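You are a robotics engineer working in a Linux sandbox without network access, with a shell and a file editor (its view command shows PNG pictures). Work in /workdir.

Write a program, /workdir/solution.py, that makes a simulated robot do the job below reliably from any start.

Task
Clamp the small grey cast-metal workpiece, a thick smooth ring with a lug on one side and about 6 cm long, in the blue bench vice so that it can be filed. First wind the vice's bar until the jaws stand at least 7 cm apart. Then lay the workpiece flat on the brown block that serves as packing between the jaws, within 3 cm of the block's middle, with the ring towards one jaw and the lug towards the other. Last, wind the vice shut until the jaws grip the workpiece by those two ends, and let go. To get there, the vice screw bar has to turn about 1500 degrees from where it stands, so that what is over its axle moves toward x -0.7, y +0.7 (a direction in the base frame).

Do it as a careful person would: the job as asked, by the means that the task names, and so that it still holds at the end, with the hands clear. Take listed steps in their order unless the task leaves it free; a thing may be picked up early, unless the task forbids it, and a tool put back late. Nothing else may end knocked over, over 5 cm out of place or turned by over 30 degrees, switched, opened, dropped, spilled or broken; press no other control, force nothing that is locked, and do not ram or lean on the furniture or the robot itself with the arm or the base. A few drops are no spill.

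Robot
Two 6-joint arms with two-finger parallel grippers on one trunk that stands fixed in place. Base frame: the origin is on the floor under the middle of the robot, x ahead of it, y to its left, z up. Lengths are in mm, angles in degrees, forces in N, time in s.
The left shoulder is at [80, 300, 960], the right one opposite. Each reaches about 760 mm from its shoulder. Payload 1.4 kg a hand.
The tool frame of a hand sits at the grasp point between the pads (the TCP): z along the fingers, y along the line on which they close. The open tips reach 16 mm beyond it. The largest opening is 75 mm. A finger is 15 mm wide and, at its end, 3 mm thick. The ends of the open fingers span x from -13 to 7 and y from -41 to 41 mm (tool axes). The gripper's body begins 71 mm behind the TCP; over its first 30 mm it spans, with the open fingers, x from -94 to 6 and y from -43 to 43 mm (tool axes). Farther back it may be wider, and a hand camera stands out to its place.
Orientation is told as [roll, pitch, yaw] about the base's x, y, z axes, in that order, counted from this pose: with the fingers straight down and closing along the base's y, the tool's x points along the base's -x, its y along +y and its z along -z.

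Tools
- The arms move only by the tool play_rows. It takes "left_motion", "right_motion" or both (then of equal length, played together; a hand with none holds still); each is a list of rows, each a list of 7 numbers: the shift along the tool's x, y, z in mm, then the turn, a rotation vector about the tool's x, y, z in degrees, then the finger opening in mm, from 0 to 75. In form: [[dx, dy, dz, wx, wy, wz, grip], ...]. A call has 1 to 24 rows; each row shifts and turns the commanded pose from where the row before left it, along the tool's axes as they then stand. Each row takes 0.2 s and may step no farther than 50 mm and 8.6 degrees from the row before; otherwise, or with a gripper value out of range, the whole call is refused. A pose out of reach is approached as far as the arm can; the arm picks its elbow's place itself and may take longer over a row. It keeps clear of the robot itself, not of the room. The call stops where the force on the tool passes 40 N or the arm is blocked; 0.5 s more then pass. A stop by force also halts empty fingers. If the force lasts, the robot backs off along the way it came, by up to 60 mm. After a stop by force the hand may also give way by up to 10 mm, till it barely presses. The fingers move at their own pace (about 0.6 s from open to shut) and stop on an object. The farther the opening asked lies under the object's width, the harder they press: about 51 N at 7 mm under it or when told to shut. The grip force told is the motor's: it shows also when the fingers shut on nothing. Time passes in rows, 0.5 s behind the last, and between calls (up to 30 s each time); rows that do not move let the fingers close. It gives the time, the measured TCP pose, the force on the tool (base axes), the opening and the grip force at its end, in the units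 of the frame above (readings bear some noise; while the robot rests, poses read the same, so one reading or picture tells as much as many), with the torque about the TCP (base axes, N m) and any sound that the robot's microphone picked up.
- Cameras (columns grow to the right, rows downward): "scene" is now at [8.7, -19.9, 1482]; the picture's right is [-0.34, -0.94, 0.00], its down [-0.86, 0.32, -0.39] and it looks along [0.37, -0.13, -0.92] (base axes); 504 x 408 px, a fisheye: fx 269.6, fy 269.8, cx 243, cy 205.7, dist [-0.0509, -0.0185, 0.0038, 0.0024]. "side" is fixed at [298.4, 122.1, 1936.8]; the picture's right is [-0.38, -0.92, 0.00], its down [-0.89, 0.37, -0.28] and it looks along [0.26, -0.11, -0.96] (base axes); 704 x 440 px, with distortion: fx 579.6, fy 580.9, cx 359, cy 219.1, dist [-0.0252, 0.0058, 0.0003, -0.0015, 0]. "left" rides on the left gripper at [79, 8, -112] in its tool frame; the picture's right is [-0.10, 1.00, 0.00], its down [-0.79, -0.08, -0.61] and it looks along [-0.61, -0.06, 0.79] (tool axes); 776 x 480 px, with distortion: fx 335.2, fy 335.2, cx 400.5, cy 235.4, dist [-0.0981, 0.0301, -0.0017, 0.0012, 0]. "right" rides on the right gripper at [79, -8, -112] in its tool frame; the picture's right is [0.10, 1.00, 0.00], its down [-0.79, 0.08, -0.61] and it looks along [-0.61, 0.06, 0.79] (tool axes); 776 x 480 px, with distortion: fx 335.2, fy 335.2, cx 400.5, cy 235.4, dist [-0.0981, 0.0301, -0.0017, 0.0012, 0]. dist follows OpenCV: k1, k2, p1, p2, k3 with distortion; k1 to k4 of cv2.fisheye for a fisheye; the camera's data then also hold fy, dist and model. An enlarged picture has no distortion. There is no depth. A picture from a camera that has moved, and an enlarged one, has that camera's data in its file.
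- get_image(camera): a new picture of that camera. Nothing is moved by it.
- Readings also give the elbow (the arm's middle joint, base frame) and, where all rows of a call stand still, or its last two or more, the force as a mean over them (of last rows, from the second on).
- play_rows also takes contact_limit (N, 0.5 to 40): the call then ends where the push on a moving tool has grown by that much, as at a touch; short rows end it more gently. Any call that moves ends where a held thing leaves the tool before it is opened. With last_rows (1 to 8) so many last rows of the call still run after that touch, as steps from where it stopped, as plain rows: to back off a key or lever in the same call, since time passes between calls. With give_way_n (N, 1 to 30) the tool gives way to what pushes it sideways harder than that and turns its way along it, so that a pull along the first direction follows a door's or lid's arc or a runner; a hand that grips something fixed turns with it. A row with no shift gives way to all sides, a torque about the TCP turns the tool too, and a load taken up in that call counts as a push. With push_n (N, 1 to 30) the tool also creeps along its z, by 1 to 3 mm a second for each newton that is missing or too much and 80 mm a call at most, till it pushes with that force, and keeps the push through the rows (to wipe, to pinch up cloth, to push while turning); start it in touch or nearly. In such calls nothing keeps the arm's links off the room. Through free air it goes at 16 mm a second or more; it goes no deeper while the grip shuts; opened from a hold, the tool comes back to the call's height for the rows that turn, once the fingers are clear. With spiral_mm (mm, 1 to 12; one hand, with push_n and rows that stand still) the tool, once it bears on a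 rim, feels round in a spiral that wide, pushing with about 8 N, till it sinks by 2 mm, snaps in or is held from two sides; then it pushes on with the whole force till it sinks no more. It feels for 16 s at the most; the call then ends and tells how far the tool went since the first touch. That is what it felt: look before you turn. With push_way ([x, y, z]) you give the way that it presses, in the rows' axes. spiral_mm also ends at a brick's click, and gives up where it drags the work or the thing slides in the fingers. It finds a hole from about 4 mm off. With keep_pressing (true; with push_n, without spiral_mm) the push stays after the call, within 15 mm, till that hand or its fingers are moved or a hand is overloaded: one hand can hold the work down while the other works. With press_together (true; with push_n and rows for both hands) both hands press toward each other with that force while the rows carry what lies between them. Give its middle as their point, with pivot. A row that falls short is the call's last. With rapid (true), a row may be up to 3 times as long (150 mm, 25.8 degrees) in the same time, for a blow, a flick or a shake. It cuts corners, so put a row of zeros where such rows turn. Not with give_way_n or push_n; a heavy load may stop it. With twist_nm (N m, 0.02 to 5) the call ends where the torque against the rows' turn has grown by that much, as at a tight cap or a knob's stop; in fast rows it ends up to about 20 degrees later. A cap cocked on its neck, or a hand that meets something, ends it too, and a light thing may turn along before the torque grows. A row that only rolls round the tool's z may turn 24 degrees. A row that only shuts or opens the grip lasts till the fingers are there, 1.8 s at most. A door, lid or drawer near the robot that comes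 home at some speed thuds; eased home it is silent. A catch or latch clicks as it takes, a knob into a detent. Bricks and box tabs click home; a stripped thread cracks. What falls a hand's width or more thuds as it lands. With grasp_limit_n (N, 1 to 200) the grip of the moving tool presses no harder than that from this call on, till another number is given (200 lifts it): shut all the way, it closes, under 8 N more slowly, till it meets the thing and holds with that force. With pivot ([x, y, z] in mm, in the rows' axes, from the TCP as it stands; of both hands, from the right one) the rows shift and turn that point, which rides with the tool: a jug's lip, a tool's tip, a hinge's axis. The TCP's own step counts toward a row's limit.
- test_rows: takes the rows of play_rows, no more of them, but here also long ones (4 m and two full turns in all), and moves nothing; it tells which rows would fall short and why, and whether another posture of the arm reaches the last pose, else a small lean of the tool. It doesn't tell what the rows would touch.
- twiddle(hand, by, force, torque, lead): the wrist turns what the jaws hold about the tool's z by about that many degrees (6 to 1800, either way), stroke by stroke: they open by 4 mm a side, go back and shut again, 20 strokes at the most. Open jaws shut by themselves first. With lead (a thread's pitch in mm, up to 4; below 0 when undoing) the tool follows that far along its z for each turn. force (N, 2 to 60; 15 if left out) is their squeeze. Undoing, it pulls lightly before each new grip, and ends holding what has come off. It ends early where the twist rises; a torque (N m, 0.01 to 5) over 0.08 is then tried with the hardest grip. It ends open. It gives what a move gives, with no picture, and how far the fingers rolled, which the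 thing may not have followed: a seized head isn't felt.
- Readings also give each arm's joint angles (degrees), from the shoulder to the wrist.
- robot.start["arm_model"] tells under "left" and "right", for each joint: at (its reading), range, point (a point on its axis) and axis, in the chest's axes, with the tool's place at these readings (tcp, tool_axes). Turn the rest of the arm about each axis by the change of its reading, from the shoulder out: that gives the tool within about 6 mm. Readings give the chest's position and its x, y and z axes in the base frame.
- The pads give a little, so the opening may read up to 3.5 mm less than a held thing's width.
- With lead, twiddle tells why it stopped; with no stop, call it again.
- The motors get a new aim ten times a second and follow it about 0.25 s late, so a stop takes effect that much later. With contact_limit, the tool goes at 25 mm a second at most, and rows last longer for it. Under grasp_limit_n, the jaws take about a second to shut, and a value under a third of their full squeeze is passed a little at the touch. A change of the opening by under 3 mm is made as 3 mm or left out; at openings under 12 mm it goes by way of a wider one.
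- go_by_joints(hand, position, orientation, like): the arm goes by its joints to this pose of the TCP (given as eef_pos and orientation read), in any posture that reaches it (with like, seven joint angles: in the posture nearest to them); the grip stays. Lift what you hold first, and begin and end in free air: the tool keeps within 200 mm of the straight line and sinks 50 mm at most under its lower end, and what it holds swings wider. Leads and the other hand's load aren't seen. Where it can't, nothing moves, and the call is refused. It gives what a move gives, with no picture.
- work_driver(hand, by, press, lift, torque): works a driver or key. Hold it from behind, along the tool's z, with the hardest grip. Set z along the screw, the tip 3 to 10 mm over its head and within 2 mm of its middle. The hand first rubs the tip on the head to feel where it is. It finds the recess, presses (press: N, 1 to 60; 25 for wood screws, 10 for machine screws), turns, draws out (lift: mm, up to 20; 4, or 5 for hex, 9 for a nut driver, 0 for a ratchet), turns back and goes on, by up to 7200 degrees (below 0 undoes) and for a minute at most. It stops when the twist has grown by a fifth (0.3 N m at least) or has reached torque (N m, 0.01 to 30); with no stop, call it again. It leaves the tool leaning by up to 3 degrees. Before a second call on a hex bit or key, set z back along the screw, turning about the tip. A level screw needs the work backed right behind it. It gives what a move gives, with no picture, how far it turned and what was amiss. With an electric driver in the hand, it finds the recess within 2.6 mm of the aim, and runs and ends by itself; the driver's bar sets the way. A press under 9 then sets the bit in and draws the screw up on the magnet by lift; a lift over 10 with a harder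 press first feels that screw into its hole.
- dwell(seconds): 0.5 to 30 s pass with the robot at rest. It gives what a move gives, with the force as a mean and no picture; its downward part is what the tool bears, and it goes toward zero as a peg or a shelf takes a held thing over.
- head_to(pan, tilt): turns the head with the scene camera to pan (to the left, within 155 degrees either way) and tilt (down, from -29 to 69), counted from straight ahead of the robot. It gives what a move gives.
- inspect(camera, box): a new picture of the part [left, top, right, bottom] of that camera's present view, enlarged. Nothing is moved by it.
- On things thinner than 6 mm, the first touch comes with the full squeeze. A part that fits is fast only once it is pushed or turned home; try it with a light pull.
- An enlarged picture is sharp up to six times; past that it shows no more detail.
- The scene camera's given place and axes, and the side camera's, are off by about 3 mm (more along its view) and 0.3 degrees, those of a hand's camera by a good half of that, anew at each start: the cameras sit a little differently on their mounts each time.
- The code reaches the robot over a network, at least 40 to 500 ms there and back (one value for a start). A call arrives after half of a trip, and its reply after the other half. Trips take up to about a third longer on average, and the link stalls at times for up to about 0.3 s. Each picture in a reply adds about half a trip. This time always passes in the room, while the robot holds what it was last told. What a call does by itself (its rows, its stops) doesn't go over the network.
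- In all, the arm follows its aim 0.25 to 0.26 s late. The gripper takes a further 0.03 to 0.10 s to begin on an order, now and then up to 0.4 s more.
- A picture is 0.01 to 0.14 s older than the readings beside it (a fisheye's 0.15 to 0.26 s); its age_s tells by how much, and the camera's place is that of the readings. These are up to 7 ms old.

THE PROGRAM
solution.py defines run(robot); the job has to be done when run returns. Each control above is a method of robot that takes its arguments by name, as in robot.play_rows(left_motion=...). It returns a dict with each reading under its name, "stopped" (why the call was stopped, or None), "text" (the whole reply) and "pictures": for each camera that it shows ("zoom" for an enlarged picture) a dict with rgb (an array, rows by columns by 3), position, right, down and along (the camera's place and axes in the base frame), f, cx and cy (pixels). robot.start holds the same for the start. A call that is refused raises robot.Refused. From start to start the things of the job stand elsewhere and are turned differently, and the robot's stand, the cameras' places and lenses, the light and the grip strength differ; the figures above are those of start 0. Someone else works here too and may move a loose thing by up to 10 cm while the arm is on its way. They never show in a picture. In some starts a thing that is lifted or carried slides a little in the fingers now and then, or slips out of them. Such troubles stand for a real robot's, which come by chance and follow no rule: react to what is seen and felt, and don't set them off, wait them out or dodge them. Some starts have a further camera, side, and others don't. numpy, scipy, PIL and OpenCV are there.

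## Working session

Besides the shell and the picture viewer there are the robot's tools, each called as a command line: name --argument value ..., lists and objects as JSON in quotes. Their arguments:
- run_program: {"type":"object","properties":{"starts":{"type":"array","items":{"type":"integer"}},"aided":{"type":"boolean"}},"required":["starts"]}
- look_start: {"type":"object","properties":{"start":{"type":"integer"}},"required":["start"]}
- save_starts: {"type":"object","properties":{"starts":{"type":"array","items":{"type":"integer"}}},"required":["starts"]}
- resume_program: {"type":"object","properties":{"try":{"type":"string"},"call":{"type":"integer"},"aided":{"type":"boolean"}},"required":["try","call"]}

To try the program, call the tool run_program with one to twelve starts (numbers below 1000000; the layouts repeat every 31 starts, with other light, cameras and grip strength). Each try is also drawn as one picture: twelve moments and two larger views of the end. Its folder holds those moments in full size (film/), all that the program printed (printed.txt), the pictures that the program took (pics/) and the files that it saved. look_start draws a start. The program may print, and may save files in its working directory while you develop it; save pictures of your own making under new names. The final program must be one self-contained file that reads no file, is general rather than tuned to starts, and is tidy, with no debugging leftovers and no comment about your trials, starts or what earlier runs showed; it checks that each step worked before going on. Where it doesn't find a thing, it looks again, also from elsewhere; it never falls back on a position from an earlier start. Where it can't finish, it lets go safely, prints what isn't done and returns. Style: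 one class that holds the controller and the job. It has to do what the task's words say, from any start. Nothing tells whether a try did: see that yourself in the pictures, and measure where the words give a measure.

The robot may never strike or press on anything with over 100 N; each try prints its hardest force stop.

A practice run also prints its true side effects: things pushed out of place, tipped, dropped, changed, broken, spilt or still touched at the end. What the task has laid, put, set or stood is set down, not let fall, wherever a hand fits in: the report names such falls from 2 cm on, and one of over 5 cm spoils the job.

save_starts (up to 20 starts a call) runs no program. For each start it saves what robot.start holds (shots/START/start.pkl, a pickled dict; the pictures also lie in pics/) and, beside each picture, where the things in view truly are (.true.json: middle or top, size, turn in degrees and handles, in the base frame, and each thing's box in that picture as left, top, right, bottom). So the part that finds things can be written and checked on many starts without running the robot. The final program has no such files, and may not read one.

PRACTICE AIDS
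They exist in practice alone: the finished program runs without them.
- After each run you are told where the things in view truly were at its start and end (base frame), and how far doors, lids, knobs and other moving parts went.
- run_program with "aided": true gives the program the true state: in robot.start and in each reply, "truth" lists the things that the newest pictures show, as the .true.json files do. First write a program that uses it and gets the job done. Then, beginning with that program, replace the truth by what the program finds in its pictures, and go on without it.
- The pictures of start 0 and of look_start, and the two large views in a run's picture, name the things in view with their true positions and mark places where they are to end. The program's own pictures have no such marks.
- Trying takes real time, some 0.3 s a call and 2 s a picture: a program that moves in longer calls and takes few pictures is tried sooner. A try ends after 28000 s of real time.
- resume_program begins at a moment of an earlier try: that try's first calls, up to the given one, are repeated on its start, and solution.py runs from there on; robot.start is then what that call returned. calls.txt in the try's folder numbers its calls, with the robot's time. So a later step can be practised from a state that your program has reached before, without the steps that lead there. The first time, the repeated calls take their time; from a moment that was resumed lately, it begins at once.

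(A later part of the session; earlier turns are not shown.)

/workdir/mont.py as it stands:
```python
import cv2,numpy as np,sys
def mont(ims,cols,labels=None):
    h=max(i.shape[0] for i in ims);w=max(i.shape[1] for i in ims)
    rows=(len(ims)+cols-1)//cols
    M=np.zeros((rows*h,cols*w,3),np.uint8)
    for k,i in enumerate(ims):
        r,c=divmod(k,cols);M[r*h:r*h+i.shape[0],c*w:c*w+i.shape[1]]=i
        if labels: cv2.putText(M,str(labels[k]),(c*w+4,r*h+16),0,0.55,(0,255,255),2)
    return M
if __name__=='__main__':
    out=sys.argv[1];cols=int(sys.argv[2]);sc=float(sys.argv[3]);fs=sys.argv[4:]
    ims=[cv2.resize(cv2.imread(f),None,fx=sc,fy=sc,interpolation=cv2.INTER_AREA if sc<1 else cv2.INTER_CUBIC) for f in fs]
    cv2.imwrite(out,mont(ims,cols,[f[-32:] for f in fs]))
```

View /workdir/v/a.png

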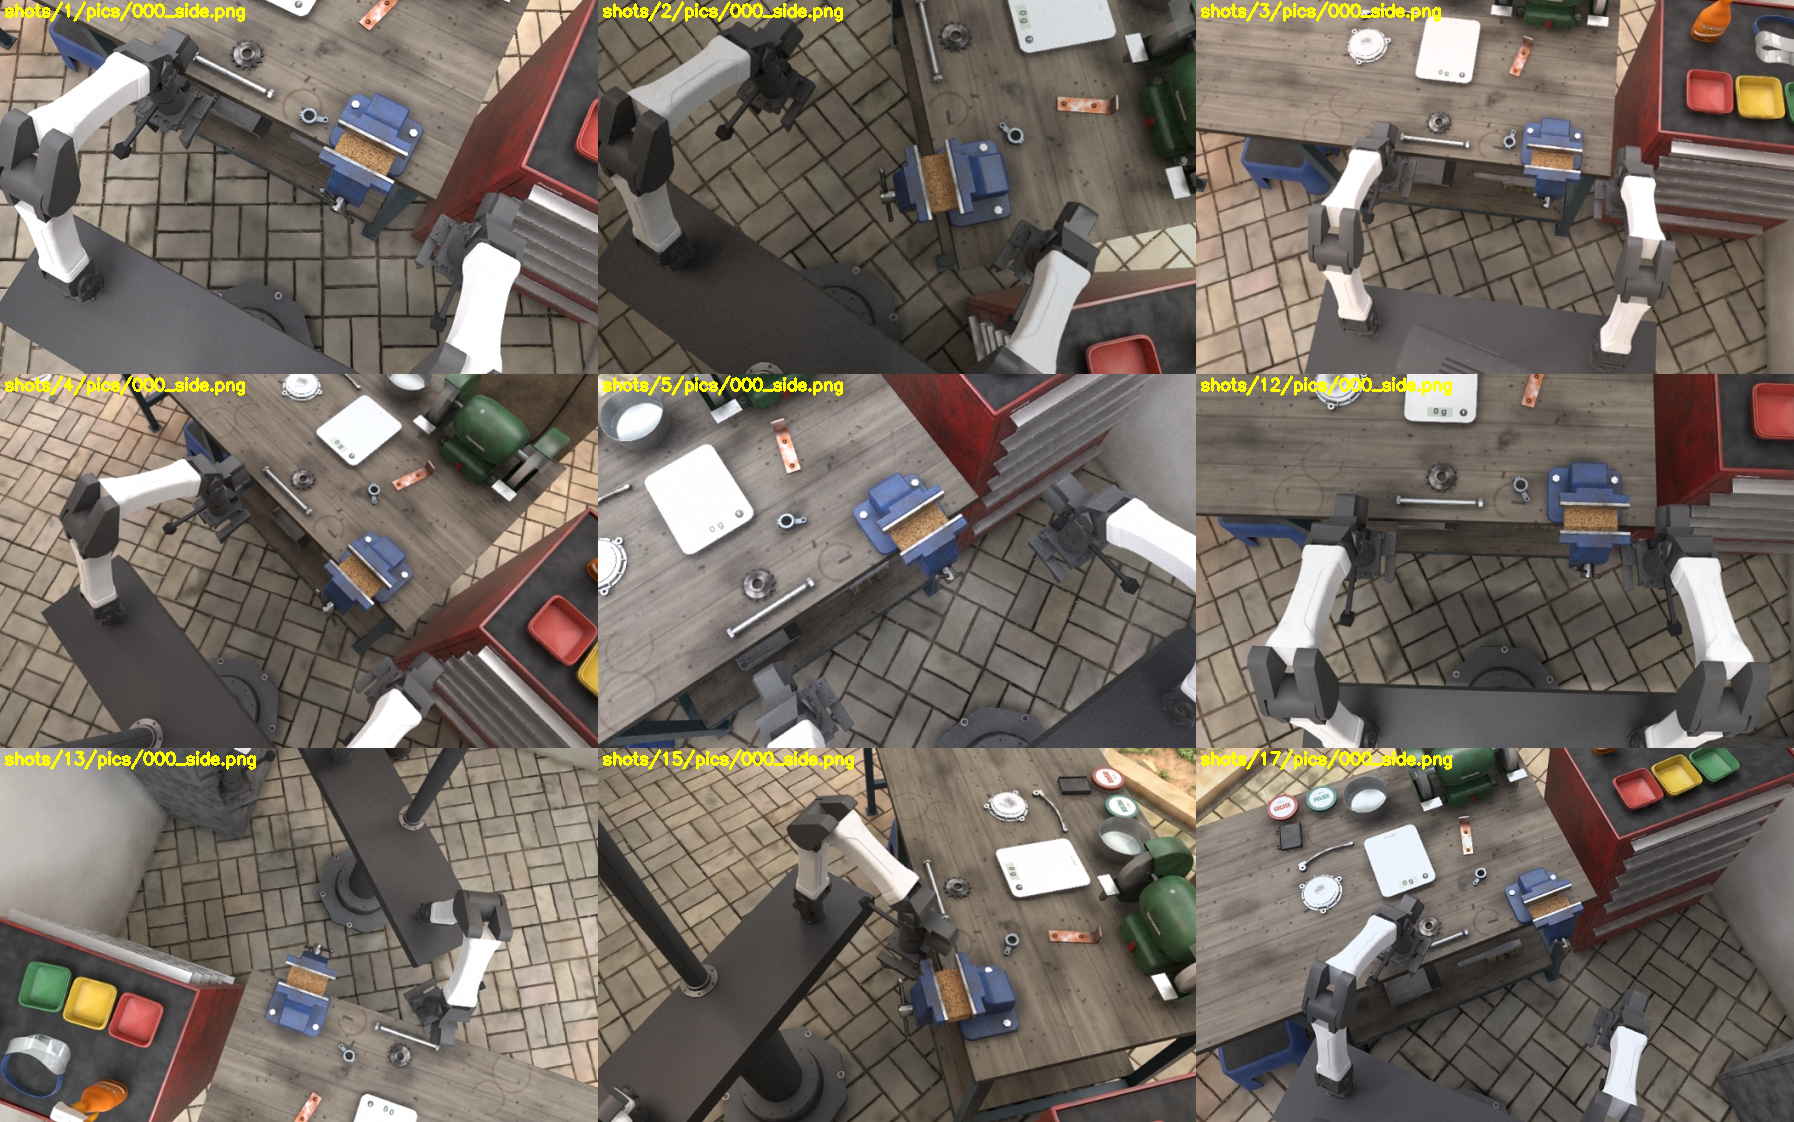

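View /workdir/v/b.png

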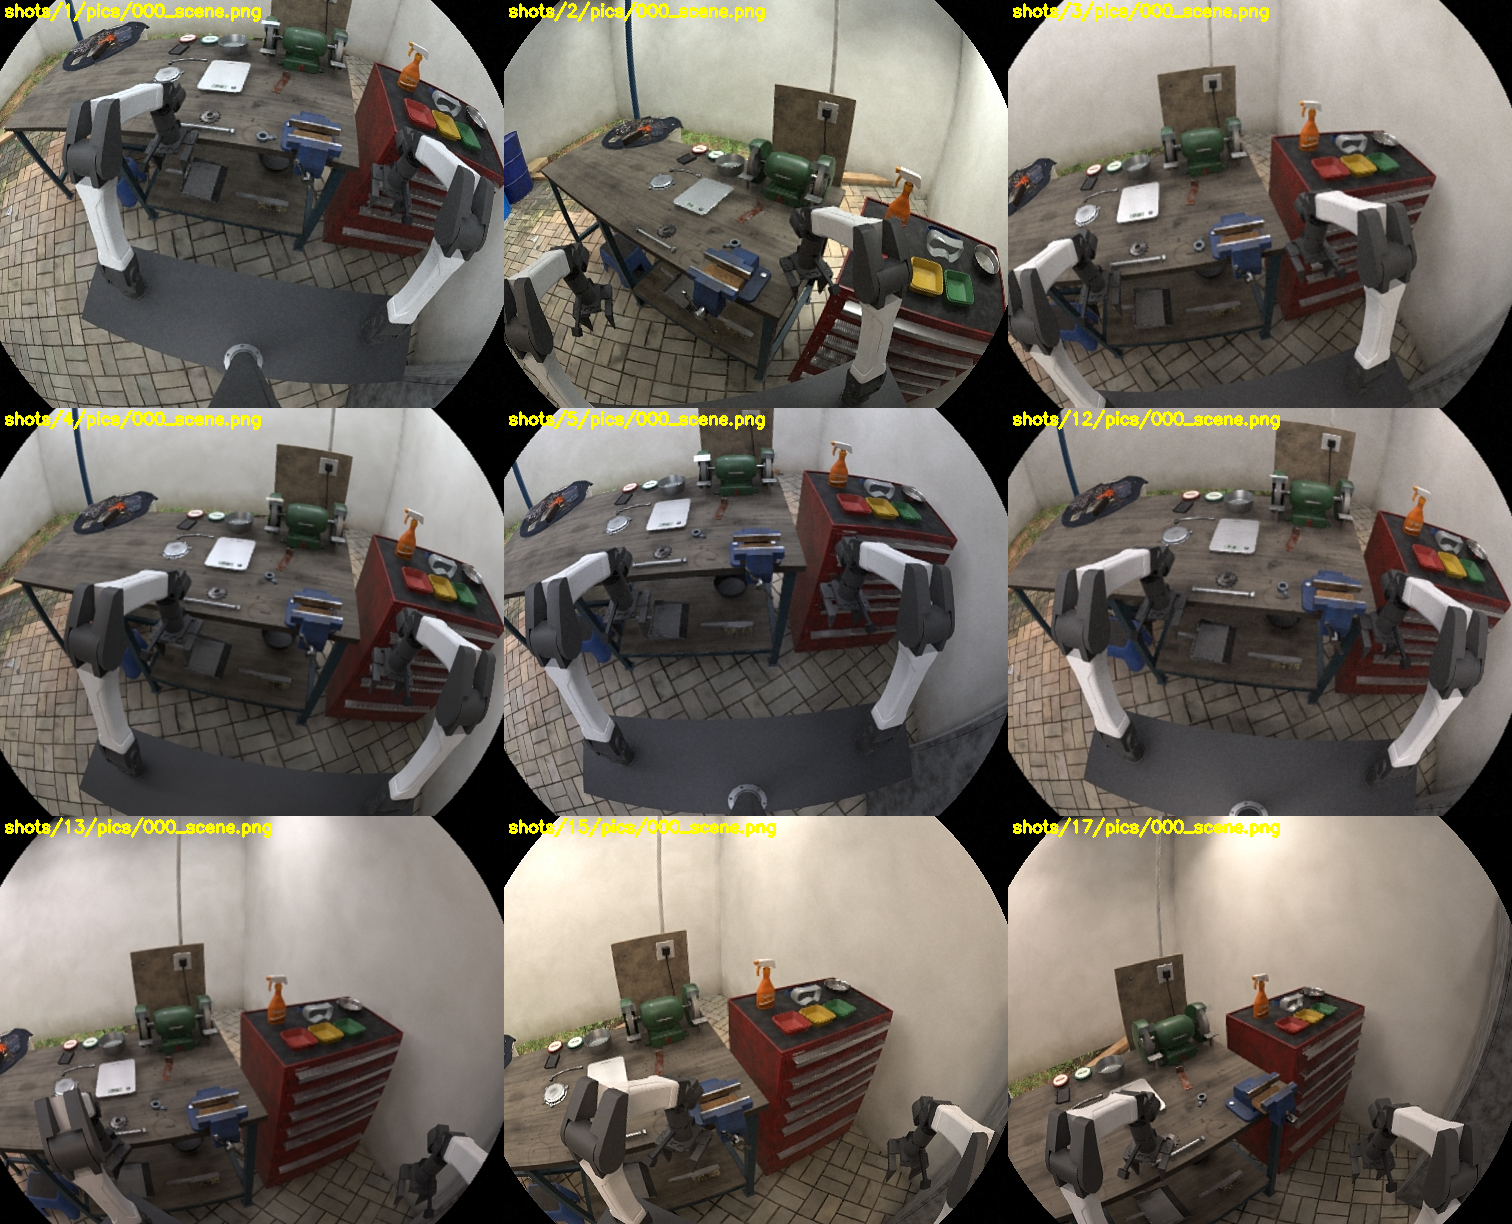

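```bash
cd /workdir; cat > solution.py <<'E'
import numpy as np, pickle
def run(robot):
    s=robot.start
    print(s.keys())
    T={t['name']:t for t in s['truth']} if isinstance(s.get('truth'),list) else s.get('truth')
    print(s.get('truth'))
    r=robot.inspect(camera='side',box=[360,90,510,260])
    print(r['text']); print({k:v for k,v in r['pictures']['zoom'].items() if k!='rgb'}, r['pictures']['zoom']['rgb'].shape)
    r=robot.inspect(camera='side',box=[335,100,405,170])
    r=robot.inspect(camera='scene',box=[270,100,360,190])
    print(r['text']); print({k:v for k,v in r['pictures']['zoom'].items() if k!='rgb'}, r['pictures']['zoom']['rgb'].shape)
    r=robot.head_to(pan=-10,tilt=50)
    print(r['text'],r['pictures'].keys())
    r=robot.get_image(camera='scene')
    print(r['text'],r.keys())
    r=robot.inspect(camera='scene',box=[200,160,290,250])
    r=robot.test_rows(right_motion=[[0,0,-100,0,0,0,75],[0,0,0,0,90,0,75]])
    print(r)
    r=robot.play_rows(right_motion=[[0,0,-30,0,0,0,75]]*3)
    print(r['text'],r['pictures'].keys(),r.keys())
E
```

```text
(no output)
```

run_program --starts '[1]' --aided true

```text
start 1: the program ran to its end; ended at 6 s after 8 calls; force stops 0; side effects: none; picture: runs/003_start1/film.png
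truly, at the start (base frame, mm): vice screw bar middle [425.0, -70.0, 914.0], turned to 3000.0 degrees (shut 0.0, open 200.0); cast alloy bracket middle [577.0, 62.0, 877.0], turned 106.0 degrees; sanding block middle [522.0, -70.0, 945.0], turned -90.0 degrees; front wheel axle middle [580.0, 259.0, 878.0], turned 0.0 degrees; axle nut middle [580.0, 167.0, 878.0], turned 0.0 degrees; greasy drive sprocket middle [640.0, 260.0, 873.0], turned -90.0 degrees; vice jaw middle [500.0, -70.0, 938.0], slid to 50.0 (shut 0.0, open 80.0); kitchen scale tare button middle [794.0, 215.0, 887.0], slid to -0.0 (shut 0.0, open 2.0); red sorting tray middle [770.0, -470.0, 978.0], turned -90.0 degrees
truly, at the end (base frame, mm): vice screw bar middle [425.0, -70.0, 914.0], turned to 3000.0 degrees (shut 0.0, open 200.0); cast alloy bracket middle [577.0, 62.0, 877.0], turned 106.0 degrees; sanding block middle [522.0, -70.0, 945.0], turned -90.0 degrees; front wheel axle middle [580.0, 259.0, 878.0], turned 0.0 degrees; axle nut middle [580.0, 167.0, 878.0], turned 0.0 degrees; greasy drive sprocket middle [640.0, 260.0, 873.0], turned -90.0 degrees; vice jaw middle [500.0, -70.0, 938.0], slid to 50.0 (shut 0.0, open 80.0); kitchen scale tare button middle [794.0, 215.0, 887.0], slid to -0.0 (shut 0.0, open 2.0); red sorting tray middle [770.0, -470.0, 978.0], turned -90.0 degrees
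truly, parts that move: vice screw bar turns from 0 (shut) to 200 (open) degrees: 3000 at the start, 3000 to 3000 on the way, 3000 at the end; vice jaw slides from 0 (shut) to 80 (open) mm: 50 at the start, 50 to 50 on the way, 50 at the end; kitchen scale tare button slides from 0 (shut) to 2 (open) mm: -0 at the start, -0 to -0 on the way, -0 at the end
000.0, 'shut_open': [0.0, 200.0]}, {'name': 'cast alloy bracket', 'centre': [577.0, 62.0, 877.0], 'size': [62.0, 34.0, 18.0], 'yaw': 106.0, 'tilt': 0, 'foot_top_z': [868.0, 886.0]}, {'name': 'sanding block', 'centre': [522.0, -70.0, 945.0], 'size': [110.0, 62.0, 30.0], 'yaw': -90.0, 'tilt': 0, 'foot_top_z': [930.0, 960.0]}, {'name': 'front wheel axle', 'centre': [580.0, 259.0, 878.0], 'size': [22.0, 19.0, 198.0], 'yaw': 0.0, 'tilt': 90, 'foot_top_z': [868.0, 887.0]}, {'name': 'axle nut', 'centre': [580.0, 167.0, 878.0], 'size': [22.0, 19.0, 10.0], 'yaw': 0.0, 'tilt': 90, 'foot_top_z': [868.0, 887.0]}, {'name': 'greasy drive sprocket', 'centre': [640.0, 260.0, 873.0], 'size': [75.0, 74.0, 10.0], 'yaw': -90.0, 'tilt': 0, 'foot_top_z': [868.0, 878.0]}, {'name': 'vice jaw', 'centre': [500.0, -70.0, 938.0], 'moves': 'slides', 'axis': [-1.0, 0.0, 0.0], 'now': 50.0, 'shut_open': [0.0, 80.0]}, {'name': 'kitchen scale tare button', 'centre': [794.0, 215.0, 887.0], 'handles': [[794.0, 215.0, 889.0]], 'moves': 'slides', 'axis': [0.0, 0.0, -1.0], 'now': -0.0, 'shut_open': [0.0, 2.0]}, {'name': 'red sorting tray', 'centre': [770.0, -470.0, 978.0], 'size': [116.0, 116.0, 36.0], 'yaw': -90.0, 'tilt': 0, 'foot_top_z': [960.0, 996.0]}], 'pictures': {}}
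time_s: 5.5
left_eef_pos: [398.3, 303.3, 885.8]
left_orientation: [0.4, -0.4, 0.0]
left_ft_force: [-0.6, -0.3, -0.3]
left_torque: [0.02, 0.01, 0.0]
left_finger_gap: 75.0
left_finger_force: 0.0
left_joint angles: [-0.3, 26.6, 0.0, 93.2, 59.8, 90.4, -0.3]
left_elbow: [198.0, 301.2, 1196.1]
right_eef_pos: [396.6, -302.8, 968.0]
right_orientation: [-0.2, 1.0, 0.1]
right_ft_force: [-1.4, 0.3, -2.6]
right_torque: [-0.01, -0.04, -0.03]
right_finger_gap: 75.0
right_finger_force: 0.0
right_joint angles: [-0.3, 25.3, 0.0, 76.5, 79.2, 90.2, -0.4]
right_elbow: [193.0, -301.1, 1198.9]
right joints allow a turn about the tool's z of: [120.0, -120.0]
chest position: [-0.0, -0.0, 960.0]
chest axes: [[1.0, 0.0, 0.0], [0.0, 1.0, 0.0], [0.0, 0.0, 1.0]]
head pan, tilt: [-9.9, 49.9] dict_keys([]) dict_keys(['stopped', 'text', 'time_s', 'left_eef_pos', 'left_orientation', 'left_ft_force', 'left_torque', 'left_finger_gap', 'left_finger_force', 'left_joint angles', 'left_elbow', 'right_eef_pos', 'right_orientation', 'right_ft_force', 'right_torque', 'right_finger_gap', 'right_finger_force', 'right_joint angles', 'right_elbow', "right joints allow a turn about the tool's z of", 'chest position', 'chest axes', 'head pan, tilt', 'truth', 'pictures'])
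```

```bash
cd /workdir; ls -R runs/003_start1; cat runs/003_start1/calls.txt; cut -c1-600 runs/003_start1/printed.txt | head -90
```

```text
runs/003_start1:
calls.txt
film
film.png
pics
printed.txt
solution.py

runs/003_start1/film:
00_0s.png
01_0s.png
02_0s.png
03_3s.png
04_3s.png
05_3s.png
06_3s.png
07_3s.png
08_3s.png
09_6s.png
10_6s.png
11_6s.png

runs/003_start1/pics:
000_left.json
000_left.png
000_right.json
000_right.png
000_scene.json
000_scene.png
000_side.json
000_side.png
001_zoom.json
001_zoom.png
002_zoom.json
002_zoom.png
003_zoom.json
003_zoom.png
005_scene.json
005_scene.png
006_zoom.json
006_zoom.png
1 0.2 s inspect
2 0.7 s inspect
3 1.2 s inspect
4 2.9 s head_to
5 3.2 s get_image
6 3.6 s inspect
7 4.1 s test_rows
8 5.5 s play_rows
dict_keys(['stopped', 'text', 'time_s', 'left_eef_pos', 'left_orientation', 'left_ft_force', 'left_torque', 'left_finger_gap', 'left_finger_force', 'left_joint angles', 'left_elbow', 'right_eef_pos', 'right_orientation', 'right_ft_force', 'right_torque', 'right_finger_gap', 'right_finger_force', 'right_joint angles', 'right_elbow', 'chest position', 'chest axes', 'head pan, tilt', 'truth', 'pictures', 'arm_model'])
[{'name': 'vice screw bar', 'centre': [425.0, -70.0, 914.0], 'handles': [[423.0, -70.0, 914.0]], 'moves': 'turns', 'axis': [-1.0, 0.0, 0.0], 'pivot': [441.0, -70.0, 914.0], 'now': 3000.0, 'shut_open': [0.0, 200.0]}, {'name': 'cast alloy bracket', 'centre': [577.0, 62.0, 877.0], 'size': [62.0, 34.0, 18.0], 'yaw': 106.0, 'tilt': 0, 'foot_top_z': [868.0, 886.0]}, {'name': 'sanding block', 'centre': [522.0, -70.0, 945.0], 'size': [110.0, 62.0, 30.0], 'yaw': -90.0, 'tilt': 0, 'foot_top_z': [930.0, 960.0]}, {'name': 'front wheel axle', 'centre': [580.0, 259.0, 878.0], 'size': [22.0, 19.0, 198.0], 'y
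2.59 times; it has an f, cx and cy of its own
{'position': array([ 231.1,  -97.6, 1848.6]), 'right': array([ 0.4664, -0.8846,  0.    ]), 'down': array([-0.8597, -0.4533, -0.2353]), 'along': array([ 0.2082,  0.1098, -0.9719]), 'f': 1503.7, 'cx': 153.9, 'cy': 335.5, 'age_s': 0.084} (442, 704, 3)
4.63 times; it has an f, cx and cy of its own
{'position': array([  16.7,   13.6, 1487.2]), 'right': array([ 0.2125, -0.9772,  0.    ]), 'down': array([-0.8637, -0.1878, -0.4677]), 'along': array([ 0.4571,  0.0994, -0.8839]), 'f': 1248.6, 'cx': -125.7, 'cy': 572.4, 'age_s': 0.207} (504, 504, 3)
time_s: 2.9
left_eef_pos: [398.3, 303.3, 885.8]
left_orientation: [0.4, -0.4, 0.0]
left_ft_force: [-0.1, -0.1, -1.1]
left_torque: [0.0, -0.02, 0.02]
left_finger_gap: 75.0
left_finger_force: 0.1
left_joint angles: [-0.3, 26.6, 0.0, 93.2, 59.8, 90.4, -0.3]
left_elbow: [198.0, 301.2, 1196.1]
right_eef_pos: [396.9, -302.7, 884.4]
right_orientation: [-0.2, 0.0, 0.0]
right_ft_force: [0.0, -0.5, -0.2]
right_torque: [0.0, 0.01, 0.02]
right_finger_gap: 75.0
right_finger_force: 0.0
right_joint angles: [-0.3, 26.8, 0.0, 93.3, 59.9, 90.2, -0.3]
right_elbow: [199.0, -300.9, 1196.2]
chest position: [-0.0, -0.0, 960.0]
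chest axes: [[1.0, 0.0, 0.0], [0.0, 1.0, 0.0], [0.0, 0.0, 1.0]]
head pan, tilt: [-9.9, 49.9] dict_keys([])
taken dict_keys(['stopped', 'text', 'taken', 'truth', 'pictures'])
{'stopped': None, 'text': 'right hand would fall short: row 2 (row 2: joint 4 at its end (1 is at the shoulder); short by 2.0 mm and 85.0 degrees; no clear posture reaches the last pose from here)', 'right hand would fall short': 'row 2 (row 2: joint 4 at its end (1 is at the shoulder); short by 2.0 mm and 85.0 degrees; no clear posture reaches the last pose from here)', 'truth': [{'name': 'vice screw bar', 'centre': [425.0, -70.0, 914.0], 'handles': [[423.0, -70.0, 914.0]], 'moves': 'turns', 'axis': [-1.0, 0.0, 0.0], 'pivot': [441.0, -70.0, 914.0], 'now': 3000.0, 'shut_open': [0.0, 200.0]}, {
time_s: 5.5
left_eef_pos: [398.3, 303.3, 885.8]
left_orientation: [0.4, -0.4, 0.0]
left_ft_force: [-0.6, -0.3, -0.3]
left_torque: [0.02, 0.01, 0.0]
left_finger_gap: 75.0
left_finger_force: 0.0
left_joint angles: [-0.3, 26.6, 0.0, 93.2, 59.8, 90.4, -0.3]
left_elbow: [198.0, 301.2, 1196.1]
right_eef_pos: [396.6, -302.8, 968.0]
right_orientation: [-0.2, 1.0, 0.1]
right_ft_force: [-1.4, 0.3, -2.6]
right_torque: [-0.01, -0.04, -0.03]
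right_finger_gap: 75.0
right_finger_force: 0.0
right_joint angles: [-0.3, 25.3, 0.0, 76.5, 79.2, 90.2, -0.4]
right_elbow: [193.0, -301.1, 1198.9]
right joints allow a turn about the tool's z of: [120.0, -120.0]
chest position: [-0.0, -0.0, 960.0]
chest axes: [[1.0, 0.0, 0.0], [0.0, 1.0, 0.0], [0.0, 0.0, 1.0]]
head pan, tilt: [-9.9, 49.9] dict_keys([]) dict_keys(['stopped', 'text', 'time_s', 'left_eef_pos', 'left_orientation', 'left_ft_force', 'left_torque', 'left_finger_gap', 'left_finger_force', 'left_joint angles', 'left_elbow', 'right_eef_pos', 'right_orientation', 'right_ft_force', 'right_torque', 'right_finger_gap', 'right_finger_force', 'right_joint angles', 'right_elbow', "right joints allow a turn about the tool's z of", 'chest position', 'chest axes', 'head pan, tilt', 'truth', 'pictures'])
```

View /workdir/runs/003_start1/film.png

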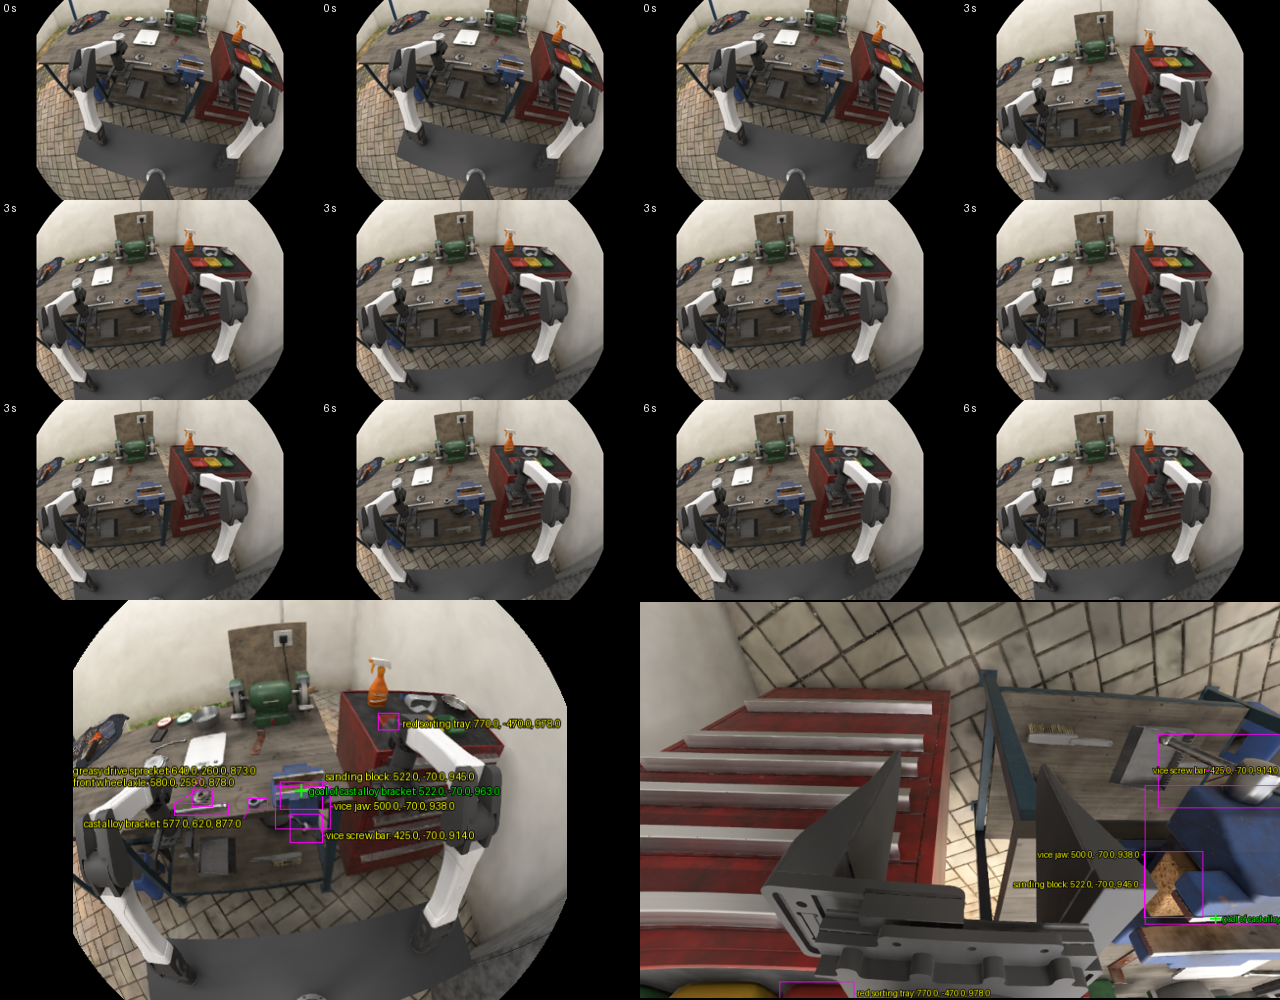

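```bash
cd /workdir; python3 mont.py v/a.png 2 1.3 runs/003_start1/pics/00{1,2,3,6}_zoom.png
```

```text
(no output)
```

View /workdir/v/a.png

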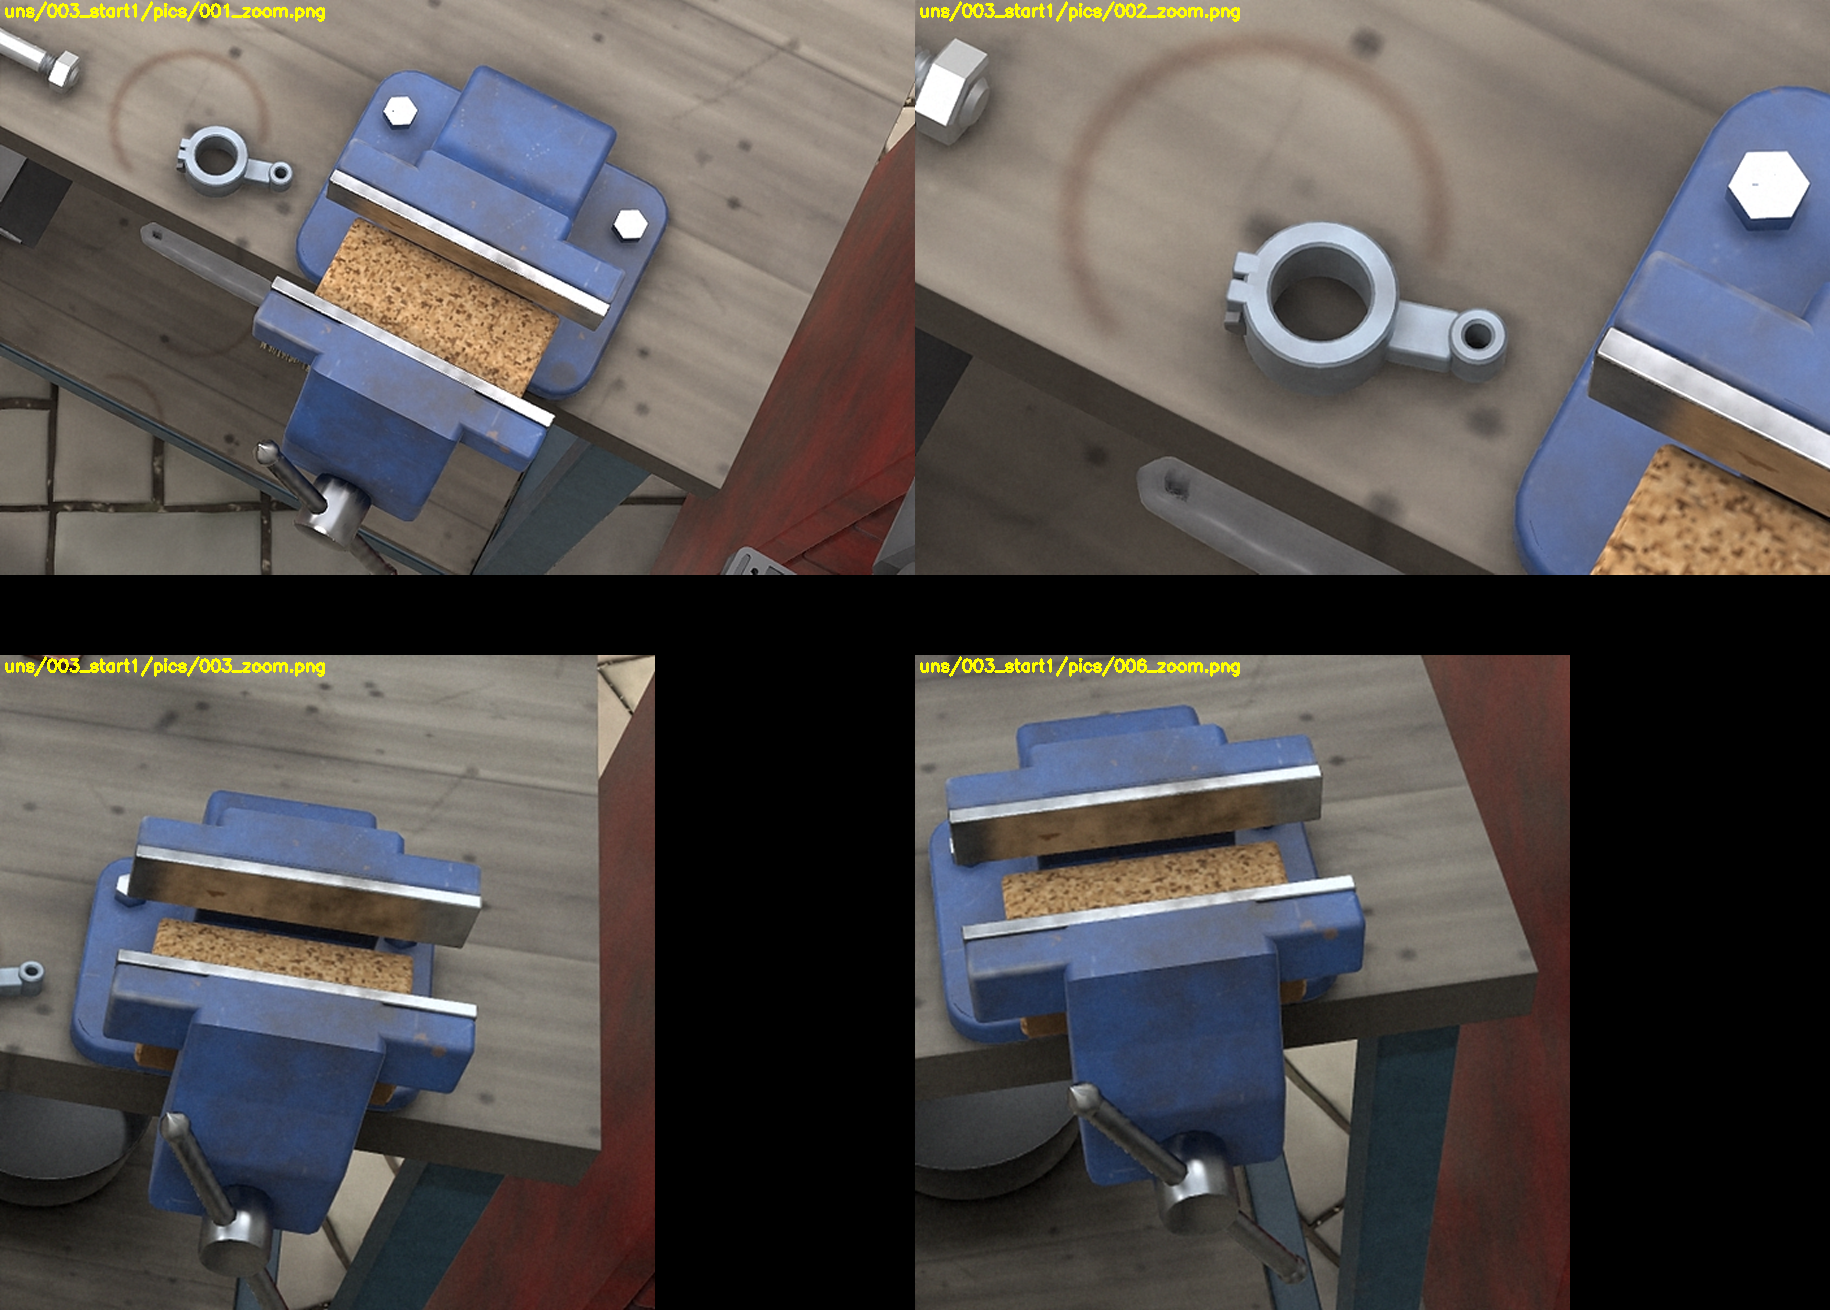

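```bash
mkdir -p /workdir/dev; cd /workdir; cat > dev/kin.py <<'E'
import numpy as np, cv2
from scipy.spatial.transform import Rotation as Rot
R0=np.diag([-1.,1,-1])
def rv(v): return cv2.Rodrigues(np.radians(np.asarray(v,float)))[0]
def T_(R,p):
    T=np.eye(4);T[:3,:3]=R;T[:3,3]=p;return T
def inv(T): return T_(T[:3,:3].T,-T[:3,:3].T@T[:3,3])
def logR(R): return Rot.from_matrix(R).as_rotvec(degrees=True)
def pose_of(r,h): return T_(Rot.from_euler('xyz',r[h+'_orientation'],degrees=True).as_matrix()@R0,r[h+'_eef_pos'])
J=[0,1,3,4,5,6]
class Arm:
    def __init__(s,start,h):
        m=start['arm_model'][h];c=np.array(start['chest position'])
        s.at=np.array(m['at'])[J];s.rng=np.array(m['range'])[J]
        s.pt=np.array(m['point'])[J]+c;s.ax=np.array(m['axis'])[J];s.ax/=np.linalg.norm(s.ax,axis=1)[:,None]
        U,_,V=np.linalg.svd(np.array(m['tool_axes']).T)
        s.T0=T_(U@V,np.array(m['tcp'])+c)
    def fk(s,q,jac=False):
        T=np.eye(4);P=[];A=[]
        for i in range(6):
            P.append(T[:3,:3]@s.pt[i]+T[:3,3]);A.append(T[:3,:3]@s.ax[i])
            R=rv(s.ax[i]*(q[i]-s.at[i]));T=T@T_(R,s.pt[i]-R@s.pt[i])
        T=T@s.T0
        if not jac: return T
        P=np.array(P);A=np.array(A)
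        return T,np.vstack([np.cross(A,T[:3,3]-P).T*np.pi/180,A.T]),P
    def ik(s,T,q0=None,margin=0):
        q=np.array(s.at if q0 is None else q0,float)
        W=np.array([1,1,1,4,4,4.])
        for it in range(60):
            F,Jm,_=s.fk(q,True)
            e=np.r_[T[:3,3]-F[:3,3],logR(T[:3,:3]@F[:3,:3].T)]
            if np.abs(e*W).max()<0.05: break
            Jw=Jm*W[:,None]
            dq=np.linalg.solve(Jw.T@Jw+0.02*np.eye(6),Jw.T@(e*W))
            dq*=min(1,20/np.abs(dq).max())
            q=np.clip(q+dq,s.rng[:,0]+margin,s.rng[:,1]-margin)
        return q,np.linalg.norm(e*W)
def hand_R(az,tilt,roll=0):
    return rv([0,0,az])@rv([0,-tilt,0])@R0@rv([0,0,roll])
E
cat > dev/t1.py <<'E'
import sys;sys.path.insert(0,'dev')
from kin import *
import pickle,json,glob
def truth(s):
    T={}
    for f in glob.glob(f'shots/{s}/pics/*.true.json'):
        for t in json.load(open(f))['things']: T[t['name']]=t
    return T
if __name__=='__main__':
  for s in [0,1,2,3,4,5,12,13,15,16,17,23,27]:
    d=pickle.load(open(f'shots/{s}/start.pkl','rb'));T=truth(s)
    b=T['vice screw bar'];c=np.array(b['centre']);a=-np.array(b['axis']);az=np.degrees(np.arctan2(a[1],a[0]))
    for h in ['left','right']:
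        A=Arm(d,h)
        for t in (90,70):
            q,e=A.ik(T_(hand_R(az,t),c-a*25))
            if e<1: print(s,h,t,q.round(0))
E
python3 dev/t1.py
```

```text
0 right 90 [ 20.  37. 124. -71.  65.   0.]
0 right 70 [ 21.  28. 113. -30.  68.  -8.]
1 left 90 [ 65.  40. 119. -68. 155.  -0.]
1 left 70 [ 62.  29. 107.  -8. 146.  32.]
1 right 90 [ 53.  26. 150. -86. 143.  -0.]
1 right 70 [ 49.   8. 139. -28. 135.  22.]
2 left 70 [ 40.   4. 147. -41.  85.  -2.]
3 left 90 [ 68.  46. 105. -61. 158.  -0.]
3 left 70 [ 65.  38.  92.   1. 148.  36.]
3 right 70 [ 42.   1. 148. -33. 129.  17.]
4 left 90 [ 59.  43. 112. -65. 149.   0.]
4 left 70 [ 56.  34. 100. -11. 141.  27.]
4 right 90 [ 46.  29. 142. -81. 136.  -0.]
4 right 70 [ 43.  15. 132. -30. 130.  18.]
5 left 90 [ 54.  47. 103. -60. 144.  -0.]
5 left 70 [ 51.  39.  92. -11. 137.  23.]
5 right 90 [ 40.  33. 132. -76. 130.  -0.]
5 right 70 [ 38.  22. 122. -29. 125.  15.]
12 left 90 [ 70.  53.  90. -53. 160.  -0.]
12 left 70 [ 67.  48.  73.  12. 150.  39.]
12 right 70 [ 33.  -6. 155. -36. 121.  13.]
13 left 90 [ 39.  26. 149. -85. 174.   0.]
13 left 70 [ 34.   7. 131.  15. 157.  61.]
13 right 90 [ 61.  49.  99. -58. 106.   0.]
13 right 70 [ 61.  44.  87. -20. 105.   5.]
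15 left 70 [ 44.  21. 111.  46. 160.  88.]
15 right 90 [ 57.  40. 118. -68. 102.   0.]
15 right 70 [ 56.  32. 107. -29. 100.   4.]
16 left 90 [ 65.  57.  82. -49. 155.  -0.]
16 left 70 [ 62.  52.  66.  10. 146.  33.]
16 right 70 [ 28.   4. 146. -38. 116.  10.]
17 right 90 [  8.  44. 109. -63.  53.   0.]
17 right 70 [ 10.  37.  98. -21.  57. -14.]
23 left 90 [ 55.  37. 124. -71. 145.  -0.]
23 left 70 [ 52.  26. 113. -19. 138.  24.]
23 right 90 [ 51.  33. 132. -76. 141.  -0.]
23 right 70 [ 48.  21. 122. -24. 135.  21.]
27 left 90 [ 57.  53.  90. -53. 147.   0.]
27 left 70 [ 55.  48.  76.  -2. 140.  26.]
27 right 90 [ 33.  30. 140. -80. 123.   0.]
27 right 70 [ 31.  17. 130. -34. 119.  12.]
```

```bash
cd /workdir; cat > dev/mv.py <<'E'
import pickle
class Mv:
    def __init__(s,robot):
        s.r=robot;s.last=robot.start
        s.arm={h:Arm(robot.start,h) for h in('left','right')} if 'arm_model' in robot.start else None
        s.cmd={h:pose_of(robot.start,h) for h in('left','right')}
        s.grip={h:75 for h in s.cmd};s.log=[]
    def pose(s,h): return pose_of(s.last,h)
    def play(s,h,poses,grip=None,**kw):
        if grip is not None: s.grip[h]=grip
        rows=[];T=s.cmd[h]
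        for P in poses:
            D=inv(T)@P;rows.append([float(x) for x in (*D[:3,3],*logR(D[:3,:3]),s.grip[h])]);T=P
        for i in range(0,len(rows),24):
            s.last=s.r.play_rows(**{h+'_motion':rows[i:i+24]},**kw)
            s.cmd[h]=poses[min(i+24,len(rows))-1]
            if s.last['stopped']: print('STOP',s.last['stopped']);s.cmd[h]=s.pose(h);break
        return s.last
    def line(s,A,B,step=40,ang=8):
        w=logR(B[:3,:3]@A[:3,:3].T);d=B[:3,3]-A[:3,3]
        n=int(max(1,np.ceil(np.linalg.norm(d)/step),np.ceil(np.linalg.norm(w)/ang)))
        return [T_(rv(w*k/n)@A[:3,:3],A[:3,3]+d*k/n) for k in range(1,n+1)]
    def go(s,h,T,grip=None,step=40,ang=8,**kw):
        s.play(h,s.line(s.cmd[h],T,step,ang),grip,**kw);s.rep(h)
    def rep(s,h,tag=''):
        P=s.pose(h);T=s.cmd[h]
        print(tag,h,'t',s.last['time_s'],'pos',P[:3,3],'err',(P[:3,3]-T[:3,3]).round(1),logR(P[:3,:3]@T[:3,:3].T).round(1),'F',s.last[h+'_ft_force'],'q',s.last[h+'_joint angles'],'gap',s.last[h+'_finger_gap'])
    def keep(s,r,tag):
        for c,p in r['pictures'].items(): s.log.append(dict(tag=tag,cam=c,pic=p,state={k:v for k,v in s.last.items() if k not in('pictures','text')}))
        return list(r['pictures'].values())[0]
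    def snap(s,cam,tag=''): return s.keep(s.r.get_image(camera=cam),tag)
    def zoom(s,cam,pic,p,half,tag=''):
        u=project(pic,np.array([p],float))[0]
        H,W=pic['rgb'].shape[:2]
        box=[max(0,u[0]-half),max(0,u[1]-half),min(W,u[0]+half),min(H,u[1]+half)]
        return s.keep(s.r.inspect(camera=cam,box=[int(x) for x in box]),tag)
    def save(s): pickle.dump(s.log,open('log.pkl','wb'))
def project(pic,P):
    R=np.array([pic['right'],pic['down'],pic['along']]);X=(P-pic['position'])@R.T
    x=X[:,0]/X[:,2];y=X[:,1]/X[:,2];r2=x*x+y*y;d=pic.get('dist')
    if pic.get('model')=='fisheye':
        r=np.sqrt(r2)+1e-12;th=np.arctan(r);k=th*(1+d[0]*th**2+d[1]*th**4+d[2]*th**6+d[3]*th**8)/r;x,y=x*k,y*k
    elif d is not None:
        k=1+d[0]*r2+d[1]*r2**2+d[4]*r2**3
        x,y=x*k+2*d[2]*x*y+d[3]*(r2+2*x*x),y*k+d[2]*(r2+2*y*y)+2*d[3]*x*y
    return np.c_[pic['f']*x+pic['cx'],pic.get('fy',pic['f'])*y+pic['cy']]
E
cat > dev/e1.py <<'E'
def run(robot):
    m=Mv(robot);h='right';side=robot.start['pictures']['side']
    T=m.cmd[h].copy();T[2,3]+=100;m.go(h,T)
    for i in range(3): m.play(h,[T]);m.rep(h,'still')
    for i in range(6):
        T=T.copy();T[2,3]+=2;m.go(h,T)
    for i in range(6):
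        T=T.copy();T[2,3]-=2;m.go(h,T)
    # gripper seen from several sides
    m.go(h,T_(hand_R(20,60),[450,-250,1150]))
    m.go(h,T_(hand_R(20,90),[520,-170,1200]))
    for roll in (0,90,-90):
        m.go(h,T_(hand_R(20,90,roll),[520,-170,1200]))
        c=(m.pose(h)@[0,0,-80,1])[:3]
        m.zoom('side',side,c,110,f'grip{roll}')
        m.play(h,[m.cmd[h]],0)
        m.zoom('side',side,c,110,f'grip{roll}shut')
        if roll==0: m.snap(h,'shut')
        m.play(h,[m.cmd[h]],75)
        if roll==90: m.go(h,T_(hand_R(20,90,0),[520,-170,1200]))
    m.go(h,T_(hand_R(20,90,0),[520,-170,1200]))
    m.go(h,T_(hand_R(10,50),[450,-110,1080]));m.snap(h,'v1')
    m.go(h,T_(hand_R(0,70),[370,-70,980]));m.snap(h,'v2')
    m.go(h,T_(hand_R(0,70),[370,-70,920]));m.snap(h,'v3')
    m.go(h,T_(hand_R(50,70),[420,-200,960]));m.snap(h,'v4')
    m.go(h,T_(hand_R(50,50),[420,-200,1080]))
    m.go(h,T_(hand_R(20,30),[522,-70,1060]));m.snap(h,'v5')
    m.go(h,T_(hand_R(20,30),[400,-300,1060]))
    h='left'
    T=m.cmd[h].copy();T[2,3]+=100;m.go(h,T)
    m.go(h,T_(hand_R(-25,25),[560,70,980]));m.snap(h,'w1')
    m.go(h,T_(hand_R(-25,25),[570,65,925]));p=m.snap(h,'w2')
    m.zoom(h,p,[577,62,877],110,'w2z')
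    m.go(h,T_(hand_R(-70,40),[520,90,990]));m.snap(h,'v6')
    m.save()
E
cat dev/kin.py dev/mv.py dev/e1.py > solution.py
```

```text
(no output)
```

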